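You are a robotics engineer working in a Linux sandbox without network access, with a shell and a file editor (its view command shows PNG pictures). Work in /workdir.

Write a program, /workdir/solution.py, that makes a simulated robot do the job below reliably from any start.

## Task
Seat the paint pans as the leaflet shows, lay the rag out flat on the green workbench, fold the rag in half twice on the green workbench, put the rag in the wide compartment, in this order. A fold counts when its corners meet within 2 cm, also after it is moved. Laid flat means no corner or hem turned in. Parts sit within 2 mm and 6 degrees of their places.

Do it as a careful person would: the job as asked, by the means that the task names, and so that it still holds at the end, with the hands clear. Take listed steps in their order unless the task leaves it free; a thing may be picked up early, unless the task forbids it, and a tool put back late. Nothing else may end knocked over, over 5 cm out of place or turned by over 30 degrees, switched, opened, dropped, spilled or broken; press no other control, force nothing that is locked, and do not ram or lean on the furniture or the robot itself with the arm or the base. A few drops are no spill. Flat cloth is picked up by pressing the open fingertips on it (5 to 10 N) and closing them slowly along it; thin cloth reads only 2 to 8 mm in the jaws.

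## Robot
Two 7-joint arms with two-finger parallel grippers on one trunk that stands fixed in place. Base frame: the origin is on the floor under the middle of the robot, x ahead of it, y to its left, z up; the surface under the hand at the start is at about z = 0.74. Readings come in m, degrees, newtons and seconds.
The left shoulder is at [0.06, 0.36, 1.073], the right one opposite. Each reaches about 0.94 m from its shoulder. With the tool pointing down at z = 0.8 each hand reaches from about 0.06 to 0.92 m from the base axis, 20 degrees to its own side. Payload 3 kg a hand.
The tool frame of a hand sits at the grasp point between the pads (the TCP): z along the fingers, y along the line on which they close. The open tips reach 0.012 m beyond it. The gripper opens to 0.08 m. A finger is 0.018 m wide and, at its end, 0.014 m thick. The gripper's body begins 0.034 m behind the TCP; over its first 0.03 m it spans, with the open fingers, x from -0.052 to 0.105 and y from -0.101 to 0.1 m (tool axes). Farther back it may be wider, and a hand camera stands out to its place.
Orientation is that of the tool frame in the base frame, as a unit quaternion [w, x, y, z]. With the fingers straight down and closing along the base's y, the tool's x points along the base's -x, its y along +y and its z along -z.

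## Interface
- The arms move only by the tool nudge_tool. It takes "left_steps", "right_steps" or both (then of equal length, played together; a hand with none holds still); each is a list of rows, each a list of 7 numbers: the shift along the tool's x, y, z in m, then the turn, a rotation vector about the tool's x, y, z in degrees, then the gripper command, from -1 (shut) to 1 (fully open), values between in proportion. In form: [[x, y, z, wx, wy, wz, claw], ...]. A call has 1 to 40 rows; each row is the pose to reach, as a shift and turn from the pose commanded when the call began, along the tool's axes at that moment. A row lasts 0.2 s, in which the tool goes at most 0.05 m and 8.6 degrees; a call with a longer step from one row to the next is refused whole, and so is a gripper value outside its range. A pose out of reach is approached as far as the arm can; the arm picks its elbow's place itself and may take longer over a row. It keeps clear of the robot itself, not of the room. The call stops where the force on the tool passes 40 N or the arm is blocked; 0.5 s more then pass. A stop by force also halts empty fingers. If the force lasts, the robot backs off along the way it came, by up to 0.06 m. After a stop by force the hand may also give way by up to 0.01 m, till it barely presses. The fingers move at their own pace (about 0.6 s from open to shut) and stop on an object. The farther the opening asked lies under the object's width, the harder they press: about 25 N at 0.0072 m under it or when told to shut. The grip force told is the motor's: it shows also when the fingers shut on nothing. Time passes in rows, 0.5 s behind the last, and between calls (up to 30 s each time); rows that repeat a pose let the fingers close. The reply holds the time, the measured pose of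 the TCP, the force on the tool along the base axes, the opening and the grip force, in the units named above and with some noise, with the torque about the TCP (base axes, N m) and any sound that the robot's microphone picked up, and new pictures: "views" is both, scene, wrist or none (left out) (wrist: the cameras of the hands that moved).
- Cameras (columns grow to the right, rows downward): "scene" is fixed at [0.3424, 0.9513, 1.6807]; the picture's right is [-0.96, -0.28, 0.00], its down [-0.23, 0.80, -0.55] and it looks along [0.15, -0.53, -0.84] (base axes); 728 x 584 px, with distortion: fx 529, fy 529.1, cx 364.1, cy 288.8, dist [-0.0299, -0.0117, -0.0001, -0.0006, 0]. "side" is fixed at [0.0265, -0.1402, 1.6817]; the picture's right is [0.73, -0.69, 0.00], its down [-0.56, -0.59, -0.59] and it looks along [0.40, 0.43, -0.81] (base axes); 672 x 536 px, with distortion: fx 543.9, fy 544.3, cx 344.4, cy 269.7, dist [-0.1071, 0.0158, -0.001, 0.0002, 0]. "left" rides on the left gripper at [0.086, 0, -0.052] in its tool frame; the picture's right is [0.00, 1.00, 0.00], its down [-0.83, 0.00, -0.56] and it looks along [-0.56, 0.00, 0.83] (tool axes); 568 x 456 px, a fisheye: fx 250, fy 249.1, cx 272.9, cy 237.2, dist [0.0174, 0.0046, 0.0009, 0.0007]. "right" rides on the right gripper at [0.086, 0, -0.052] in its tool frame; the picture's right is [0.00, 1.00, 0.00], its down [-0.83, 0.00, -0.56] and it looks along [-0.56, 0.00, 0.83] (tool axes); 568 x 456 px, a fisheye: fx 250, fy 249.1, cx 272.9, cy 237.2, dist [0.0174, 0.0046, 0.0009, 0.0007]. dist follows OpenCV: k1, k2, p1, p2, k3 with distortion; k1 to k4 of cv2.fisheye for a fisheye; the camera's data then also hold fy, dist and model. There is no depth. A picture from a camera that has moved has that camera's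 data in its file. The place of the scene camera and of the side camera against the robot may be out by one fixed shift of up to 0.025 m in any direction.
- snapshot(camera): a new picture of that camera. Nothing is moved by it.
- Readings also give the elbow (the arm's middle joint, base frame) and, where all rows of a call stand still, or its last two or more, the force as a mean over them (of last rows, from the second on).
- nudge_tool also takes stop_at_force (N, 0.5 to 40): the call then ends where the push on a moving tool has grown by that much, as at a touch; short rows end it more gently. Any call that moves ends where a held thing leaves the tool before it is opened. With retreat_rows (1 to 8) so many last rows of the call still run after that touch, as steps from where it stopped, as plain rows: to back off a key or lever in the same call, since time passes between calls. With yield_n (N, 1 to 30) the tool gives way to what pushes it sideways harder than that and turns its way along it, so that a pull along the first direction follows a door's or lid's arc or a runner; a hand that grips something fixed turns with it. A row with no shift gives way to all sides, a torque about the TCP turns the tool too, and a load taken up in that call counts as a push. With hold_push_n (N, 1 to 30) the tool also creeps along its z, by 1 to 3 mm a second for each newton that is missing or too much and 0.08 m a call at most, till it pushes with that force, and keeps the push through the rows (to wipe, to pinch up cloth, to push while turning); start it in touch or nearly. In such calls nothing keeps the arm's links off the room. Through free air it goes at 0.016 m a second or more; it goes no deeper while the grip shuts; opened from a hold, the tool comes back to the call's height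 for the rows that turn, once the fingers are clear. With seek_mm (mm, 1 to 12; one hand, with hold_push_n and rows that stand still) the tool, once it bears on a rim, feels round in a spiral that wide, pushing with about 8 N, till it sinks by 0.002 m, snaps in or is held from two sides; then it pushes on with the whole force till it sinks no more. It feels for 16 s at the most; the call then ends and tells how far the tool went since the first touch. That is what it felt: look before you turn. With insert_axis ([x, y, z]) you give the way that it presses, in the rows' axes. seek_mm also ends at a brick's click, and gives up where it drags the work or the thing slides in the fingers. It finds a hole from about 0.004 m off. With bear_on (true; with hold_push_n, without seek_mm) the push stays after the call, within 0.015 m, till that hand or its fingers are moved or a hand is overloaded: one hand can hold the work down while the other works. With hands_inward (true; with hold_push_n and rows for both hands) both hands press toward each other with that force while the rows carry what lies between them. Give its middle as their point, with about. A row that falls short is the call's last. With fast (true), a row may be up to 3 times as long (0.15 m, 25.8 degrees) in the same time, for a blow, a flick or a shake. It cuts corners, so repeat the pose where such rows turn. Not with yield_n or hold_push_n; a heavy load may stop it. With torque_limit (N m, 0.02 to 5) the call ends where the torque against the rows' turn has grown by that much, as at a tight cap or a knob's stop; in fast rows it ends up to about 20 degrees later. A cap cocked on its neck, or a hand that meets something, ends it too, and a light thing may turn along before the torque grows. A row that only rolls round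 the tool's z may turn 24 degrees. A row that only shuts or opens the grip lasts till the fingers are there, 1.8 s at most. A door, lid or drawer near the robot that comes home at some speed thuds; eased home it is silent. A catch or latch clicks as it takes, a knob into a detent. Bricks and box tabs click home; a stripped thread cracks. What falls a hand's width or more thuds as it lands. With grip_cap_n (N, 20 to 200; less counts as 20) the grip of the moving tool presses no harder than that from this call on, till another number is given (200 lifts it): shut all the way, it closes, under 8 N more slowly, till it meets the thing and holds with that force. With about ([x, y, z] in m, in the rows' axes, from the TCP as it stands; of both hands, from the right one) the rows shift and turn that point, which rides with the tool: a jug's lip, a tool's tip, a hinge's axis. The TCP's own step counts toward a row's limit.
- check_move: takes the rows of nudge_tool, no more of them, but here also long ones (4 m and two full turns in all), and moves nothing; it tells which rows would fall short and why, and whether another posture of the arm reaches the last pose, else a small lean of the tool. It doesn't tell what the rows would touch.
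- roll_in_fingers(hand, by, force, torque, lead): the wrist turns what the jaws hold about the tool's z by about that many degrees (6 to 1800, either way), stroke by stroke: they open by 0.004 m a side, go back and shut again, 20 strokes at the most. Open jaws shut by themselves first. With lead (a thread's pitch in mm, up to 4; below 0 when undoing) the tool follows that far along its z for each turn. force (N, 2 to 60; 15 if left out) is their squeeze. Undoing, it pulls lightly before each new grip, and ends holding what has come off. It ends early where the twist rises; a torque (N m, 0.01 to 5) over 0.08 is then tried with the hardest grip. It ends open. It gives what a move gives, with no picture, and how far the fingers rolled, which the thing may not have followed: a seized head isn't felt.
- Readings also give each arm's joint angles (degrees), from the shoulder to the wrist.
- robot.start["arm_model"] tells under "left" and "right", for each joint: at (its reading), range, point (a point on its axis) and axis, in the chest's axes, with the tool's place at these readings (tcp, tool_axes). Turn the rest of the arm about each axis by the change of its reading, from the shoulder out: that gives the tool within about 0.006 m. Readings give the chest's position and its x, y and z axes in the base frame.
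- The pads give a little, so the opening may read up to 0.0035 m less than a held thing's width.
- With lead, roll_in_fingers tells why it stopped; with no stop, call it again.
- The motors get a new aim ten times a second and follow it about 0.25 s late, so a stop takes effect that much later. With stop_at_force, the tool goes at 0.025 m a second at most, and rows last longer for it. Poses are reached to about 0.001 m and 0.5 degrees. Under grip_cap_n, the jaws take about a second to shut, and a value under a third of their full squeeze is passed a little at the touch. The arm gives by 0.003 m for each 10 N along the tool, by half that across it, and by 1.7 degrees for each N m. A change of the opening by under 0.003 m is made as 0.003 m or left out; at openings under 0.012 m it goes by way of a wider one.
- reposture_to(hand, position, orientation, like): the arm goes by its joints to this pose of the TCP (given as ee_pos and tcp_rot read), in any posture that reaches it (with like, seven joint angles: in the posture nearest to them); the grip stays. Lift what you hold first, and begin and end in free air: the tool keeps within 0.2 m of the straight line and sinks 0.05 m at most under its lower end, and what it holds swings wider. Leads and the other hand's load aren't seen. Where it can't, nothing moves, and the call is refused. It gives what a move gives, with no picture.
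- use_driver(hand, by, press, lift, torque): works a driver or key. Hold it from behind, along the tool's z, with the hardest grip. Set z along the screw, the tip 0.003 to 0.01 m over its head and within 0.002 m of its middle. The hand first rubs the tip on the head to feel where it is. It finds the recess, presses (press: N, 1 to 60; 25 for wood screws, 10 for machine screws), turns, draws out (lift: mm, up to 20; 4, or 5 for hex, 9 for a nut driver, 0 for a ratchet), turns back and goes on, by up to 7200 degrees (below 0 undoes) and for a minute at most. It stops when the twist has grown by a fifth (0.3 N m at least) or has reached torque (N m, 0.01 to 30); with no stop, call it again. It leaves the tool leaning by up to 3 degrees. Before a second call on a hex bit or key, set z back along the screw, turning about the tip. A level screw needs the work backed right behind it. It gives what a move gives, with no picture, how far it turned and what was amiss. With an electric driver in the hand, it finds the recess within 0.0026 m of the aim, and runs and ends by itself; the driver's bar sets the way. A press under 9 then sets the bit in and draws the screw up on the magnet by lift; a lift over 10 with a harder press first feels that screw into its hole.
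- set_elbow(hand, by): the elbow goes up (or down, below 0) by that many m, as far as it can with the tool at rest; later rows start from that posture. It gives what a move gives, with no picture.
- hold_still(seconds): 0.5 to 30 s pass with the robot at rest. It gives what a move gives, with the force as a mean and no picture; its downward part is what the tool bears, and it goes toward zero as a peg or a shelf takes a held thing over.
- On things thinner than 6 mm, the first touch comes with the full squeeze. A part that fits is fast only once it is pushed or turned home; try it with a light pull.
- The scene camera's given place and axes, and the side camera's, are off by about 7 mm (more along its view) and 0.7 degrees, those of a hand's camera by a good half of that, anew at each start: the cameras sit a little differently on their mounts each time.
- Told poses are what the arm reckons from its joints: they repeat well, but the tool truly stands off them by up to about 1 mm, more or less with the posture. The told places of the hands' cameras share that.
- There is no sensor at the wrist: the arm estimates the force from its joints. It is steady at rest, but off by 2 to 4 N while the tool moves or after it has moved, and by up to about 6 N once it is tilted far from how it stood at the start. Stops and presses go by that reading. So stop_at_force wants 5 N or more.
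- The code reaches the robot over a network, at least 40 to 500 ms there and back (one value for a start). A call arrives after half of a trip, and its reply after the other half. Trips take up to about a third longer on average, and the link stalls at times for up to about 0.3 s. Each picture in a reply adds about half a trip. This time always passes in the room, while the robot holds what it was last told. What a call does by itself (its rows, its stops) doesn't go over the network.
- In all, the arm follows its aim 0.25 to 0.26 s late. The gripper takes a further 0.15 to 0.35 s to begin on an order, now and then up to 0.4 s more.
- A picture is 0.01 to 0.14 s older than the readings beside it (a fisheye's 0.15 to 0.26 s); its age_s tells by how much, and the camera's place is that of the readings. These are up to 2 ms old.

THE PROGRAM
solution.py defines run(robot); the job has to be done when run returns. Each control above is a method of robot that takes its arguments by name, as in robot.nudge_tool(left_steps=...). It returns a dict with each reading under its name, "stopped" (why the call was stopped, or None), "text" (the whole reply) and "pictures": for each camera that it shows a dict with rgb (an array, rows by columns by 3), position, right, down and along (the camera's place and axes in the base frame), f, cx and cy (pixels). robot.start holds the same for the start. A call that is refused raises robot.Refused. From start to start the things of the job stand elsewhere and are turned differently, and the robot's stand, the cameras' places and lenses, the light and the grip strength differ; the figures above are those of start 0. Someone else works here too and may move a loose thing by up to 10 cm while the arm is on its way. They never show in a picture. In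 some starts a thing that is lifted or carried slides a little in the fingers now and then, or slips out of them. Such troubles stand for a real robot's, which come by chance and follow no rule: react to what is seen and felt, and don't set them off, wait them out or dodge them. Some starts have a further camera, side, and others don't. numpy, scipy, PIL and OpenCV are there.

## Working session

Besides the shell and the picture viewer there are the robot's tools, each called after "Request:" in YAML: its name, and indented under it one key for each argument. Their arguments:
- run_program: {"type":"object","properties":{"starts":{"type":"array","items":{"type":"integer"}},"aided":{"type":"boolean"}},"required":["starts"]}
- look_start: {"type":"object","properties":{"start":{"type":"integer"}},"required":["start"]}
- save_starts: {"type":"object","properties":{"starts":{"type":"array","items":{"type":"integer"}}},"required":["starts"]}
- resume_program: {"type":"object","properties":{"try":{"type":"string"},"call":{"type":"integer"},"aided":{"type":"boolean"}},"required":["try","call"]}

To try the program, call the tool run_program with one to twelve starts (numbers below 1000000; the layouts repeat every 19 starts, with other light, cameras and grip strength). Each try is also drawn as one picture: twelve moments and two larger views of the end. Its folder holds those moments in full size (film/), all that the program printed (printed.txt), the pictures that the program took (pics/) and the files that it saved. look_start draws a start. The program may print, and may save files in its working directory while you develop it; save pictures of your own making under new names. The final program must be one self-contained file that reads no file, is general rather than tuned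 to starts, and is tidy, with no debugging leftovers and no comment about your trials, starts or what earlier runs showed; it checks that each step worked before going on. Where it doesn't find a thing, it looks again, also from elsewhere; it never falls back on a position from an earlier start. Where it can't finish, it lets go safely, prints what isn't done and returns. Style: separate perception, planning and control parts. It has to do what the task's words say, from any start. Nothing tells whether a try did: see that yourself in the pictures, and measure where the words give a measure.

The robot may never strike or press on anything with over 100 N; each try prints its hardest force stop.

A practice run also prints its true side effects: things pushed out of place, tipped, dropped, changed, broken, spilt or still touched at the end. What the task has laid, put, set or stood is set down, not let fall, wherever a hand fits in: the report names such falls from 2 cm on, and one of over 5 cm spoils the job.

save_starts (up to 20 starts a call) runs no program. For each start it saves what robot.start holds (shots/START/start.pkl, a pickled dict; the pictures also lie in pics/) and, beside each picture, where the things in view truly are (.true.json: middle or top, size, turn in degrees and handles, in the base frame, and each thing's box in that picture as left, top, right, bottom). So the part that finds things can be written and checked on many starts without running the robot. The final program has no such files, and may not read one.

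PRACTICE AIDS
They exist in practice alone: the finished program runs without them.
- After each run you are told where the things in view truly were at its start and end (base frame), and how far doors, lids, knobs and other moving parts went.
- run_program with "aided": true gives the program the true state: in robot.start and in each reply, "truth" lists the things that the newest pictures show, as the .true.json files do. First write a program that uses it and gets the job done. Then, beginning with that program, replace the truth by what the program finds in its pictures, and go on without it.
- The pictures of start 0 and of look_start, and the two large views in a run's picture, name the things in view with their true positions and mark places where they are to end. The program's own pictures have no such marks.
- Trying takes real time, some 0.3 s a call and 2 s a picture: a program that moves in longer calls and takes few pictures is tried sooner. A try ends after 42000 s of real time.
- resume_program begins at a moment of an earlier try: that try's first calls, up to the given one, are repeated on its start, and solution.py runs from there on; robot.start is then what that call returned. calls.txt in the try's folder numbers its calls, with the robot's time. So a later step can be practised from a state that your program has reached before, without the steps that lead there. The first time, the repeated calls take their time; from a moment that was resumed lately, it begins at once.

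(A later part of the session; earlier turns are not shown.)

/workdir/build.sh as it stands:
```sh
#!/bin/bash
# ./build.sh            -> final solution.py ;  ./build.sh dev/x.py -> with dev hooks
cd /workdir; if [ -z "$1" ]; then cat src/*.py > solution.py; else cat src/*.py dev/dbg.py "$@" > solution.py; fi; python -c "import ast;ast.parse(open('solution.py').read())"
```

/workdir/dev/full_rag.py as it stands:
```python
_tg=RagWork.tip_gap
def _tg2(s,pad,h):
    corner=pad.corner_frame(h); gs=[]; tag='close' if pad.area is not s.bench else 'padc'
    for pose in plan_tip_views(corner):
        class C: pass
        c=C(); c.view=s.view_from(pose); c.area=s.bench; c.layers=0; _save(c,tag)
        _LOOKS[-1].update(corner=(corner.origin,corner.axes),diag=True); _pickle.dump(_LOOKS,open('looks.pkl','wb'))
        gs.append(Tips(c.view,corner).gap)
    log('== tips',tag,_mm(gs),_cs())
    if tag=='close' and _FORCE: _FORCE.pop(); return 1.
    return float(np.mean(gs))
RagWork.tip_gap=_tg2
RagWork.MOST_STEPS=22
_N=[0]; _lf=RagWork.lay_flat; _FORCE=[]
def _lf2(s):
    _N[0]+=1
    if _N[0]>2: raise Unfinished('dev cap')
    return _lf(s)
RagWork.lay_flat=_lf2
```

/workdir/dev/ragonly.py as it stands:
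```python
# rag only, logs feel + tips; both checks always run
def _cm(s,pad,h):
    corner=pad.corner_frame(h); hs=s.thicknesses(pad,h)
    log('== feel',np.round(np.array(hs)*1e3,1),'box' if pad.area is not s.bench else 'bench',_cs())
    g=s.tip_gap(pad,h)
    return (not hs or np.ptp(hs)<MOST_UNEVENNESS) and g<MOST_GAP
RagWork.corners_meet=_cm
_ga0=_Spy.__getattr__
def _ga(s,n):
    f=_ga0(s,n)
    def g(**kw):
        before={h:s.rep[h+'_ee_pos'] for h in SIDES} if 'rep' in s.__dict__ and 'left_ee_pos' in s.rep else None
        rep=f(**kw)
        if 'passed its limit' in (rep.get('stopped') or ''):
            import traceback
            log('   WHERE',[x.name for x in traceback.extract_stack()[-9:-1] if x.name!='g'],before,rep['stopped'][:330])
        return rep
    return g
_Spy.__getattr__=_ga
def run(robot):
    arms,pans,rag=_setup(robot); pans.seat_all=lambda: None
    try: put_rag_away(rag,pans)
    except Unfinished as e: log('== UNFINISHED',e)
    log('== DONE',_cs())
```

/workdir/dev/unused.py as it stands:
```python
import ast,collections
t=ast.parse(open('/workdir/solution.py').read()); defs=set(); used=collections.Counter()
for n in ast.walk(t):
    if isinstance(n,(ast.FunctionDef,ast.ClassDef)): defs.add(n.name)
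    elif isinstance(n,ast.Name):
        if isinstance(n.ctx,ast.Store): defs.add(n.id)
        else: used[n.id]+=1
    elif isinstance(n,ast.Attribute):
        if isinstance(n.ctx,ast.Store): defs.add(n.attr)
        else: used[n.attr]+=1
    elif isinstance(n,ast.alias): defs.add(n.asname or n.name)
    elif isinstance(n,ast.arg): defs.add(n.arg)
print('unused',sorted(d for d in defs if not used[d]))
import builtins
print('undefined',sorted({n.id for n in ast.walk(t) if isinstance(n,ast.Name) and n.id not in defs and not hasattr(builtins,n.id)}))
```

```bash
cd /workdir && cat src/e_rag.py src/f_tips.py; python dev/unused.py
```

```text
# ======================================================================================
# Perception: the bench and the rag
# ======================================================================================

@dataclass(frozen=True)
class Area:
    """A level rectangle, between two corners in a frame."""
    frame: Frame
    low: np.ndarray
    high: np.ndarray

    @property
    def z(self):
        return float(self.frame.origin[2])

    def place(self, x, y):
        return self.frame.to_base([x, y, 0.0])

    def edge(self, x):
        """A frame on the right-hand edge, with y pointing inward."""
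        return self.frame.moved([x, self.low[1], 0.0])

    def holds(self, points, margin=0.0):
        local = self.frame.to_local(points)[..., :2]
        return ((local > self.low + margin) & (local < self.high - margin)).all(-1)


def disc(radius):
    return cv2.getStructuringElement(cv2.MORPH_ELLIPSE, (2 * radius + 1,) * 2)


def hues(image):
    return image / (image.sum(-1, keepdims=True) + 10)


def warmth(image):
    """Below zero for the green bench, above zero for cream cloth and wood."""
    return hues(image) @ np.float32([2, -1, -1])


def paleness(image):
    """Higher for cream cloth than for wood, also across its stripes."""
    return cv2.morphologyEx(cv2.GaussianBlur(2.5 * hues(image)[..., 2], (0, 0), 1.0), cv2.MORPH_CLOSE, disc(8))


def largest_patch(mask):
    labels, count = ndimage.label(mask)
    return labels == 1 + np.bincount(labels.ravel(), minlength=2)[1:].argmax() if count else mask


def find_bench(view, board):
    """The free part of the bench's top beside the paint board, or None."""
    frame = board.moved([0.0, BOARD[0][1], BENCH_LEVEL])
    grid = Grid(frame.to_base([0.0, -0.3, 0.0]), 0.55, frame.origin[2], 0.003)
    points = grid.points()
    local = frame.to_local(points)
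    image = view.colours(points)
    seen = view.shows(points) & (local[..., 1] < 0)
    hue = cv2.GaussianBlur(hues(image), (0, 0), 1.0)
    beside = hue[seen & (abs(local[..., :2] - [0.0, -0.2]) < 0.17).all(-1)]
    if not len(beside):
        return None
    greenness = beside[:, 1] - beside[:, 0]
    top = np.median(beside[greenness >= np.percentile(greenness, 60)], axis=0)
    green = (seen & (np.linalg.norm(hue - top, axis=-1) < 0.04)).astype(np.uint8)
    green = largest_patch(cv2.morphologyEx(green, cv2.MORPH_OPEN, disc(3)) > 0)
    if green.sum() * grid.step ** 2 < 0.1:
        return None
    return Area(frame, np.percentile(local[green, :2], 0.3, axis=0), np.array([local[green, 0].max(), 0.0]))


def cover(view, point, hue):
    """What share of the ground round a point has this hue."""
    image = view.colours(Grid(point, 0.04, point[2], 0.002).points())
    return float((np.linalg.norm(cv2.GaussianBlur(hues(image), (0, 0), 1.0) - hue, axis=-1) < 0.02).mean())


@dataclass(frozen=True)
class Corner:
    """A point of the rag's outline, with the directions in which its two sides leave it.

    Its trust, from 0 to 1, tells how much it looks like a true corner that lies open.
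    """
    point: np.ndarray
    sides: np.ndarray
    trust: float

    @property
    def inward(self):
        return unit(self.sides.sum(0))

    @property
    def angle(self):
        return float(np.degrees(np.arccos(np.clip(self.sides[0] @ self.sides[1], -1, 1))))


class Cloth:
    """The rag as one picture from above shows it, laid onto a level just over the area that it lies on."""

    STEP = 0.001

    def __init__(self, view, area, layers=1, tone=warmth):
        self.view, self.area = view, area
        self.grid = Grid(view.camera.origin, 0.4, area.z + layers * LOOSE_LAYER, self.STEP)
        points = self.grid.points()
        image = view.colours(points)
        local = view.camera.to_local(points)
        seen = view.shows(points) & (local[..., 1] < 0.3 * local[..., 2]) & area.holds(points, 0.004)
        tones, shade = cv2.GaussianBlur(tone(image), (0, 0), 1.0), image[..., 0]
        ground = seen & (tones <= np.percentile(tones[seen], 35))
        lift = tones - np.median(tones[ground])
        mask = (seen & ((lift > 0.115) | (lift > 0.05) & (shade > 1.6 * np.median(shade[ground])))).astype(np.uint8)
        mask = largest_patch(cv2.morphologyEx(mask, cv2.MORPH_OPEN, disc(2)) > 0).astype(np.uint8)
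        self.mask = self._sharpened(mask, shade, seen)
        self.hues = hues(image)
        self.stripes = self.mask & (self.hues[..., 0] - self.hues[..., 1] > 0.085)
        self.size = float(self.mask.sum()) * self.STEP ** 2
        self.cut_off = bool((cv2.dilate(self.mask.astype(np.uint8), disc(3)).astype(bool) & ~seen).any())
        outlines = cv2.findContours(self.mask.astype(np.uint8), cv2.RETR_EXTERNAL, cv2.CHAIN_APPROX_NONE)[0]
        self.outline = self._resampled(max(outlines, key=len)[:, 0, ::-1]) if self.size > 0.002 else None

    @property
    def middle(self):
        return self.grid.place(ndimage.center_of_mass(self.mask))[:2]

    @property
    def hue(self):
        return np.median(self.hues[self.mask], axis=0)

    @staticmethod
    def _sharpened(mask, shade, seen):
        """Mends the notches of paint stains, and puts the edge midway between cloth and bench."""
        def local_mean(weights, spread):
            weights = weights.astype(np.float32)
            return cv2.GaussianBlur(shade * weights, (0, 0), spread) / (cv2.GaussianBlur(weights, (0, 0), spread) + 1e-6)

        hull = cv2.morphologyEx(mask, cv2.MORPH_CLOSE, disc(18))
        core, near = cv2.erode(mask, disc(3)) > 0, cv2.dilate(hull, disc(3)) > 0
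        cloth, bench = local_mean(core, 12), local_mean(seen & ~near, 12)
        mask = core | (near & seen & (shade > bench + 0.42 * (cloth - bench)))
        return ndimage.binary_fill_holes(largest_patch(cv2.morphologyEx(mask.astype(np.uint8), cv2.MORPH_OPEN, disc(1)) > 0))

    def _resampled(self, cells):
        """The outline as points a step apart."""
        points = ndimage.gaussian_filter1d(self.grid.place(cells)[:, :2], 1.5, axis=0, mode="wrap")
        way = np.concatenate([[0.0], np.cumsum(np.linalg.norm(np.diff(points, axis=0), axis=1))])
        return np.transpose([np.interp(np.arange(0, way[-1], self.STEP), way, values) for values in points.T])

    def corners(self):
        """The places where the outline juts out."""
        ahead, behind = (np.roll(self.outline, shift, axis=0) - self.outline for shift in (-28, 28))
        sharpness = (ahead * behind).sum(1) / np.linalg.norm(ahead, axis=1) / np.linalg.norm(behind, axis=1)
        juts = self.grid.read(self.mask, self.outline + (ahead + behind) / 4) > 0.5
        sharpness = np.where(juts, sharpness, -1.0)
        peaks = (sharpness == ndimage.maximum_filter1d(sharpness, 41, mode="wrap")) & (sharpness > -0.75)
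        return [self._corner(index) for index in np.flatnonzero(peaks)]

    def _corner(self, index):
        middles, sides, bends = [], [], []
        for way in (1, -1):
            run = self.outline.take(index + way * np.arange(5, 46), axis=0, mode="wrap")
            _, spreads, axes = np.linalg.svd(run - run.mean(0))
            middles.append(run.mean(0))
            sides.append(axes[0] * np.sign(axes[0] @ (run[-1] - run[0])))
            bends.append(spreads[1] / np.sqrt(len(run)))
        point = self.outline[index]
        tip = crossing(*zip(middles, sides))
        blunt = length(tip - point)
        corner = Corner(tip if blunt < 0.006 else point, np.array(sides), 0.0)
        square = np.exp(-(max(0.0, corner.angle - 92, 0.5 * (84 - corner.angle)) / 16) ** 2)
        crisp = np.exp(-(max(bends) / 0.003) ** 2 - (max(0.0, blunt - 0.003) / 0.008) ** 2)
        stripe = max(self._stripe_along(corner.point, a, b) for a, b in (sides, sides[::-1]))
        return replace(corner, trust=float(square * crisp * (0.35 + 0.65 * stripe)))

    def _stripe_along(self, point, side, other):
        """How fully a stripe runs beside this side of a corner, as it does along a hem."""
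        across = unit(other - (other @ side) * side)
        spots = (point + np.linspace(0.012, 0.045, 12)[:, None, None] * side
                 + np.linspace(0.006, 0.05, 45)[:, None] * across)
        red = self.grid.read(self.stripes, spots) > 0.5
        return float((red[:, 8:32].any(1) & ~red[:, :4].any(1)).mean())

    def box(self):
        """The corners of the least rectangle round the rag."""
        return cv2.boxPoints(cv2.minAreaRect((self.outline * 1000).astype(np.float32))).astype(float) / 1000

    def quad(self):
        """Where the four sides of the outline would meet, in turn, judged by their stretches near each corner."""
        box, points = self.box(), []
        for k, corner in enumerate(box):
            lines = []
            for neighbour in (box[k - 1], box[(k + 1) % 4]):
                along = unit(neighbour - corner)
                local = (self.outline - corner) @ np.transpose([along, square_to(along)])
                run = local[(local[:, 0] > 0.024) & (local[:, 0] < 0.075) & (abs(local[:, 1]) < 0.024)]
                slope, offset = np.polyfit(*run.T, 1) if len(run) > 20 else (0.0, 0.0)
                lines.append((corner + offset * square_to(along), along + slope * square_to(along)))
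            points.append(crossing(*lines))
        return np.array(points)

    def tip_height(self, corner, other_view):
        """How high the tip at this corner stands, which is where a picture from elsewhere agrees best on it."""
        eye = self.view.camera.origin
        ray = at_height(self.outline[(self.outline @ (corner - self.middle)).argmax()], self.grid.z) - eye

        def likeness(height):
            spot = eye + ray * (self.area.z + height - eye[2]) / ray[2]
            patch = Grid(spot, 0.008, spot[2], self.STEP).points()
            return np.corrcoef([view.colours(patch)[..., 0].ravel() for view in (self.view, other_view)])[0, 1]

        return float(max(np.arange(-0.004, 0.035, 0.001), key=likeness))

    def frame(self, near_yaw):
        """A frame on the ground in the middle of the rag, along its sides."""
        box = self.box()
        return Frame.level(at_height(box.mean(0), self.area.z), wrapped(heading(box[1] - box[0]), near_yaw, 90))

    def corner_frame(self, angle):
        """A frame on the corner that points this way, with x along the diagonal into the rag."""
        quad = self.quad()
        before, corner, after = np.roll(quad, 1 - (quad @ toward(angle)).argmax(), axis=0)[:3]
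        return Frame.level(at_height(corner, self.area.z + LOOSE_LAYER), heading(unit(before - corner) + unit(after - corner)))

    def reach(self, frame):
        """How far the cloth extends from a frame on it along its y, across a band."""
        places = np.meshgrid(np.linspace(-0.035, 0.035, 25), np.arange(0.0, RAG_SIDE, self.STEP), [0.0])
        covered = self.grid.read(self.mask, frame.to_base(np.stack(places, -1)[:, :, 0]))
        return float(np.median(covered.sum(0)) - 0.5) * self.STEP

    def gaps(self, points):
        """How far points lie from the outline."""
        return np.linalg.norm(np.asarray(points)[:, None] - self.outline, axis=-1).min(1)


class Tips:
    """The corner of the folded rag where its tips meet, as a close picture shows it on the ground.

    The corner's frame has its x along the diagonal, into the rag. Seen aslant from outside, a raised
    tip seems to lie farther in, so that its height adds to the gap.
    """

    STEP = 0.0005

    def __init__(self, view, corner):
        spots = Grid([0.025, 0.0], np.array([0.045, 0.03]), 0.0, self.STEP).points()
        image = view.colours(corner.to_base(spots))
        smooth = cv2.GaussianBlur(image, (0, 0), 1.0)
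        inner = spots[..., 0] > 0.045
        tint = np.linalg.norm(hues(smooth) - np.median(hues(smooth)[inner], axis=0), axis=-1)
        cloth = ((tint < 0.03) & (smooth[..., 0] > 0.5 * np.median(smooth[inner, 0]))).astype(np.uint8)
        cloth = cv2.morphologyEx(cv2.morphologyEx(cloth, cv2.MORPH_OPEN, disc(2)), cv2.MORPH_CLOSE, disc(8))
        cloth = np.logical_or.accumulate(largest_patch(cloth > 0) | inner)
        marks = cv2.morphologyEx((cloth & (tint > 0.025)).astype(np.uint8), cv2.MORPH_OPEN, disc(1))
        edges = self._edges(np.log(image.sum(-1) + 20), cloth & (cv2.dilate(marks, disc(4)) == 0), inner)
        edges[~cloth] = -1.0
        edges[cloth.argmax(0), np.arange(cloth.shape[1])] = 1.0
        # The top layer ends at the innermost line of edges, so depth is favoured as far as a tip may lie.
        depth = np.cumsum(cloth, axis=0) * self.STEP
        gains = edges + 0.4 * np.sqrt(np.minimum(depth / 0.03, 1.0)) - 20 * np.maximum(0.0, depth - 0.035)
        self.outline, self.border = (spots[rows, np.arange(len(rows)), :2] for rows in (cloth.argmax(0), self._best_line(gains)))

    @property
    def points(self):
        """The top layer's tip, and those of the layers that jut out from under it."""
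        lines = [(self.border, 0)] + [(self.outline, angle) for angle in (-22, 0, 22)]
        return np.array([line[(line @ toward(angle)).argmin()] for line, angle in lines])

    @property
    def gap(self):
        return float(np.linalg.norm(self.points[:, None] - self.points, axis=-1).max())

    @staticmethod
    def _edges(level, plain, inner):
        """From 0 to 1, how surely a thin edge runs through each cell of plain cloth."""
        weights = plain.astype(np.float32)
        coarse = cv2.GaussianBlur(level * weights, (0, 0), 2.0) / (cv2.GaussianBlur(weights, (0, 0), 2.0) + 1e-6)
        fine = cv2.GaussianBlur(weights * (level - coarse), (0, 0), 0.7)
        strokes = [cv2.line(np.zeros((13, 13), np.float32), (0, 6 - rise), (12, 6 + rise), 1 / 13) for rise in (-6, -3, 0, 3, 6)]
        strength = np.max([abs(cv2.filter2D(fine, -1, stroke)) for stroke in strokes], axis=0)
        least = max(0.008, 4 * np.median(strength[inner & plain]))
        return np.minimum(1.0, 1.3 * strength / np.maximum(least, ndimage.maximum_filter1d(strength, 9, axis=0))) ** 2

    @staticmethod
    def _best_line(gains):
        """The row in each column of the unbroken line across the raster that gains most."""
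        steps, totals, moves = np.arange(-3, 4), gains[:, 0], []
        for column in gains.T[1:]:
            options = np.array([np.roll(totals, -step) - 0.3 * max(0, abs(step) - 1) for step in steps])
            totals = options.max(0) + column
            moves.append(steps[options.argmax(0)])
        rows = [totals.argmax()]
        for move in moves[::-1]:
            rows.append((rows[-1] + move[rows[-1]]) % len(gains))
        return rows[::-1]
unused ['NAMES', '_', '_T0', '_tg']
undefined ['trouble']
```

```bash
cd /workdir && cat src/h_plan_rag.py
```

```text
# ======================================================================================
# Planning: the rag
# ======================================================================================

# Ways of laying hanging cloth down. Each station: advance, height of the TCP over the bench, lean.
# They set out shallowly, so that the lower end is drawn along and does not tuck under.
HEM_LAY = ((-0.235, 0.32, 27), (-0.225, 0.295, 27), (-0.125, 0.26, 18), (-0.025, 0.16, 9), (0.105, 0.05, 0), (0.115, 0.02, 0))
LONG_LAY = ((-0.235, 0.385, 29), (-0.225, 0.36, 29), (-0.105, 0.265, 18), (-0.015, 0.17, 9), (0.105, 0.05, 0), (0.115, 0.02, 0))
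# The way of fingers that press a corner down: inset, height.
TAMPING = ((0.036, 0.05), (0.036, 0.012), (0.015, 0.001))
SETBACK = 0.022
CORNER_SLACK, CURL_SLACK = 0.008, 0.0055


def overhead(point, height, yaw=0.0):
    """The pose whose camera looks straight down on a point, with the fingers out of the way."""
    pose = Pose(np.zeros(3), yaw, 16 * toward(yaw), MAX_OPENING)
    return pose.shifted(point + UP * height - pose.frame.to_base(CAMERA_PLACE))


def easiest_yaw(hand, offset):
    """The yaw in the middle of the wrist's range, for a hand at this offset from its shoulder."""
    return heading(offset) - 45 * SIDES[hand]


def within_reach(hand, shoulder, pose, period=360.0):
    """The pose with its yaw in the wrist's range, or None if the arm can't take it."""
    offset = (pose.position - shoulder)[:2]
    easiest = easiest_yaw(hand, offset)
    yaw = wrapped(pose.yaw, easiest, period)
    return replace(pose, yaw=yaw) if abs(yaw - easiest) < 148 and 0.365 < length(offset) < 0.8 else None


def hands_apart(poses):
    """The gap between the bodies of the two grippers."""
    left, right = poses.values()
    return min(float(Block(a.frame, (-0.052, -0.101, -0.1), (0.105, 0.101, -0.034)).distance(
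        b.frame.to_base(hand_points(MAX_OPENING))).min()) for a, b in ((left, right), (right, left)))


@dataclass(frozen=True)
class Hold:
    """Both hands facing each other across a middle. At angle 0 the left one is on the +y side.

    The splay leans them apart; the lean tips both along the direction of the angle.
    """
    middle: np.ndarray
    angle: float
    half: float
    splay: float = 0.0
    lean: float = 0.0

    @staticmethod
    def of(poses):
        left, right = poses["left"], poses["right"]
        line = (left.position - right.position)[:2]
        return Hold((left.position + right.position) / 2, wrapped(heading(line) - 90), length(line) / 2, float(left.lean @ unit(line)))

    def poses(self, opening=None):
        forward = toward(self.angle)
        across = square_to(forward)
        return {hand: Pose(self.middle + at_height(side * self.half * across, 0.0), self.angle - 90 * side,
                           self.lean * forward + side * self.splay * across, opening)
                for hand, side in (("left", 1), ("right", -1))}

    def at(self, z):
        return replace(self, middle=at_height(self.middle, z))

    def swung_to(self, other):
        """The holds on the way to another one, close enough to keep the hands' distance."""
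        count = 1 + int(abs(other.angle - self.angle) / 12)
        return [replace(other, middle=self.middle + (other.middle - self.middle) * share,
                        angle=self.angle + (other.angle - self.angle) * share) for share in np.arange(1, count + 1) / count]

    def laying(self, stations, way, bench):
        """The holds that lay the cloth from here, forward if way is 1 and backward if it is -1."""
        return [replace(self, middle=at_height(self.middle[:2] + way * advance * toward(self.angle), bench + height),
                        lean=way * lean) for advance, height, lean in stations]


def paths_of(holds, opening=None):
    return {hand: [hold.poses(opening)[hand] for hold in holds] for hand in ("left", "right")}


@dataclass(frozen=True)
class Pinch:
    """Where one hand or both take the rag, and on which side of them its free edge lies."""
    poses: dict
    outward: np.ndarray
    score: float
    is_hem: bool = False


def hem_pose(corner, other, z):
    """The pose that takes a corner closing across the side that leads toward the other one."""
    along = max(corner.sides, key=lambda side: side @ (other.point - corner.point))
    inward = square_to(along) * np.sign(square_to(along) @ corner.inward)
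    setback = max(SETBACK, 0.005 + 0.048 / np.tan(np.radians(np.clip(corner.angle, 45, 89))))
    return Pose(at_height(corner.point + setback * along + 0.029 * inward, z), heading(along), opening=0.043), inward


def end_pose(cloth, corner, along, z):
    """The pose nearest to a jutting end that has both fingers on the cloth, closing across a line."""
    across = square_to(along)
    pads = np.array([a * along + b * across for a in (-0.012, 0.0, 0.012) for b in (-0.028, -0.018, 0.018, 0.028)])
    steps = sorted(product(np.arange(0.022, 0.09, 0.003), np.arange(-0.045, 0.046, 0.003)), key=length)
    spots = corner.point + np.array(steps) @ np.array([along, across])
    on_cloth = cloth.grid.read(cloth.mask, spots[:, None] + pads).min(1) > 0.5
    return Pose(at_height(spots[on_cloth.argmax()], z), heading(along), opening=0.046) if on_cloth.any() else None


def is_under_forearm(poses, shoulders):
    """Whether the left hand stands where the right arm has to pass low over it."""
    if len(poses) < 2:
        return False
    arm = unit((poses["right"].position - shoulders["right"])[:2])
    offset = (poses["left"].position - poses["right"].position)[:2]
    return offset @ arm < -0.06 and offset @ square_to(arm) < 0.175


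def paired(left, right, shoulders):
    """The two poses fitted to the arms, leaning apart if they must, or None."""
    line = (left.position - right.position)[:2]
    if line[1] < 0.08 and length(line) < 0.215:
        return None
    for splay in (0.0, 12.0):
        poses = {hand: within_reach(hand, shoulders[hand], replace(pose, lean=side * splay * unit(line)))
                 for hand, pose, side in (("left", left, 1), ("right", right, -1))}
        if None not in poses.values() and hands_apart(poses) > 0.015:
            return poses
    return None


def hem_pinch(left, right, shoulders, z):
    """The way to take two corners as the ends of one hem, or None."""
    span, angle = length(left.point - right.point), wrapped(heading(left.point - right.point) - 90)
    if not 0.17 < span < RAG_SIDE + 0.03 or abs(angle) > 100:
        return None
    (left_pose, left_in), (right_pose, right_in) = hem_pose(left, right, z), hem_pose(right, left, z)
    poses = paired(left_pose, right_pose, shoulders)
    if poses is None:
        return None
    askew = np.array([wrapped(left_pose.yaw - angle + 90), wrapped(right_pose.yaw - angle - 90)])
    fit = np.exp(-(askew @ askew) / 55 ** 2 - (max(0.0, RAG_SIDE - 0.012 - span) / 0.11) ** 2 - (angle / 300) ** 2)
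    fit *= 1.0 if left_in @ right_in > 0 else 0.3
    return Pinch(poses, -unit(left_in + right_in), float(fit * np.sqrt((left.trust + 0.06) * (right.trust + 0.06))), True)


def stretch_pinch(cloth, left, right, shoulders, z):
    """The way to take any two ends of the rag and stretch it between them, or None."""
    line, span = unit(left.point - right.point), length(left.point - right.point)
    angle = wrapped(heading(line) - 90)
    if span < 0.14 or abs(angle) > 100 or left.inward @ line > -0.2 or right.inward @ line < 0.2:
        return None
    ends = end_pose(cloth, left, unit(left.inward - 2 * line), z), end_pose(cloth, right, unit(right.inward + 2 * line), z)
    poses = None if None in ends else paired(*ends, shoulders)
    if poses is None:
        return None
    aside = (cloth.outline - left.point) @ square_to(line)
    outward = square_to(line) * (1 if aside.max() < -aside.min() else -1)
    is_long_fold = span > RAG_SIDE + 0.03 and min(aside.max(), -aside.min()) < 0.06
    worth = min(span, RAG_SIDE) / RAG_SIDE * ((left.trust + 0.15) * (right.trust + 0.15)) ** 0.25
    return Pinch(poses, outward, float(0.25 * worth * np.exp(-(angle / 200) ** 2) * (0.3 if is_long_fold else 1.0)))


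def lone_pinches(pose, outward, shoulders, score):
    """The ways in which one hand can take this pose."""
    reached = {hand: pose and within_reach(hand, shoulder, pose, period=180) for hand, shoulder in shoulders.items()}
    return [Pinch({hand: pose}, outward, score) for hand, pose in reached.items() if pose]


def inner_pose(cloth, corner, z):
    """The pose well inside a corner, where the fingers take only the top layer, or None if it is off the cloth."""
    spot = corner.point + 0.075 * corner.inward
    is_inside = cloth.grid.read(cloth.mask, spot[None])[0] > 0.5 and cloth.gaps([spot])[0] > 0.025
    return Pose(at_height(spot, z), heading(corner.inward) + 90, opening=0.043) if is_inside else None


class Progress:
    """What the work of opening the rag has come to so far."""

    def __init__(self):
        self.drawn = np.zeros(2)
        self.sizes = []
        self.missed = []

    def stalled(self, cloth):
        """How many lays in a row have set out from a rag about as open as this."""
        return sum(1 for _ in takewhile(lambda size: abs(size - cloth.size) < 0.06 * RAG_SIDE ** 2, reversed(self.sizes)))

    def note_lay(self, cloth, pinch, drawn):
        self.sizes = self.sizes + [cloth.size] if len(pinch.poses) == 2 else []
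        self.drawn, self.missed = drawn, []


def plan_opening(cloth, progress, shoulders, obstacles, z):
    """The pinch most likely to open the rag further: by a hem if one shows, else by two ends.

    Of like hems the one is preferred that hung free the last time, since that lands clean.
    Places where the fingers have just missed the cloth are shunned. A rag that stays doubled
    is lifted by its top layer alone, so that the others fall away.
    """
    stalled = progress.stalled(cloth)

    def merit(pinch):
        value = pinch.score * (1 - min(0.85, 0.15 + 0.22 * stalled) * (pinch.outward @ progress.drawn))
        for hand, pose in pinch.poses.items():
            reach = length((pose.position - shoulders[hand])[:2])
            value *= np.exp(-(max(0.0, reach - 0.75, 0.44 - reach) / 0.06) ** 2)
            value *= 0.35 ** sum(length(pose.position - place) < 0.02 for place in progress.missed)
        return value * (0.4 if is_under_forearm(pinch.poses, shoulders) else 1.0)

    def has_room(pinch):
        return all(cloth.area.holds(pose.position, 0.03) and clearance(pose, obstacles) > 0.005 for pose in pinch.poses.values())

    corners, pinches = cloth.corners(), []
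    for corner in corners:
        pinches += lone_pinches(end_pose(cloth, corner, corner.inward, z), -corner.inward, shoulders, 0.01 * (1 + corner.trust))
        if stalled >= 3 and cloth.size < 0.75 * RAG_SIDE ** 2:
            pinches += lone_pinches(inner_pose(cloth, corner, z), -corner.inward, shoulders, 3 * (0.3 + corner.trust))
    for left, right in permutations(corners, 2):
        pinches += [hem_pinch(left, right, shoulders, z), stretch_pinch(cloth, left, right, shoulders, z)]
    return max(filter(has_room, filter(None, pinches)), key=merit, default=None)


def plan_lone_lay(hand, pinch, shoulder, home):
    """The poses that draw the rag out aslant over its home from one hand, free edge first."""
    forward, taken = toward(home.yaw - 40), pinch.poses[hand]
    side = 1 if pinch.outward @ toward(taken.yaw + 90) > 0 else -1
    yaw = wrapped(heading(forward) - 90 * side, easiest_yaw(hand, home.origin - shoulder))
    return [Pose(home.origin + at_height(advance * forward, height), yaw, lean * forward) for advance, height, lean in LONG_LAY], forward


def side_lengths(corners):
    return np.linalg.norm(np.roll(corners, 1, axis=0) - corners, axis=1)


def skew(corners):
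    """By how much the diagonals differ."""
    return float(np.ptp(np.linalg.norm(corners[:2] - corners[2:], axis=1)))


def is_open(cloth):
    """Whether the rag lies in one layer, though its corners and hems may stand up or be turned in."""
    box = cloth.box()
    return cloth.size > 0.94 * RAG_SIDE ** 2 and abs(side_lengths(box) - RAG_SIDE).max() < 0.014 and cloth.gaps(box).max() < 0.034


def is_whole(cloth):
    """Whether the rag has its whole size and straight sides."""
    quad = cloth.quad()
    hems = np.concatenate([quad + share * (np.roll(quad, 1, axis=0) - quad) for share in np.linspace(0.1, 0.9, 40)])
    return (cloth.size > 0.97 * RAG_SIDE ** 2 and side_lengths(quad).min() > RAG_SIDE - 0.016 and skew(quad) < 0.03
            and cloth.gaps(hems).max() < 0.012)


def is_flat(cloth):
    """Whether the rag is whole and has sharp corners, so that nothing is turned in."""
    return is_whole(cloth) and cloth.gaps(cloth.quad()).max() < CORNER_SLACK


def turned_corners(cloth):
    """Of a rag that lies open but for its corners: where those belong that are turned in."""
    if not is_open(cloth) or cloth.size < 0.96 * RAG_SIDE ** 2:
        return []
    box = cloth.box()
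    return list(box[(cloth.gaps(box) > CORNER_SLACK + 0.007) | (cloth.gaps(cloth.quad()) >= CORNER_SLACK)])


def curled_corners(cloth, other_view):
    """The corners whose tips stand up."""
    return [corner for corner in cloth.box() if cloth.tip_height(corner, other_view) > CURL_SLACK]


def plan_tamp(corner, inward, shoulders, z):
    """The hand that best reaches a corner, and the poses in which its shut fingers come over it from inside."""
    hand = min(shoulders, key=lambda hand: abs(length(corner - shoulders[hand][:2]) - 0.6))
    yaw = wrapped(heading(inward), -20.0 * SIDES[hand], 90)
    return hand, [Pose(at_height(corner + inset * inward, z + rise), yaw, opening=0.0) for inset, rise in TAMPING]
```

```bash
cd /workdir && ./build.sh dev/hooks_rag.py dev/full_rag.py dev/ragonly.py && grep -n "^def run" solution.py && for s in 104 107 111; do grep -n -i "limit\|force" runs/077_start$s/calls.txt | head -5; done
```

```text
2446:def run(robot):
2605:def run(robot):
```

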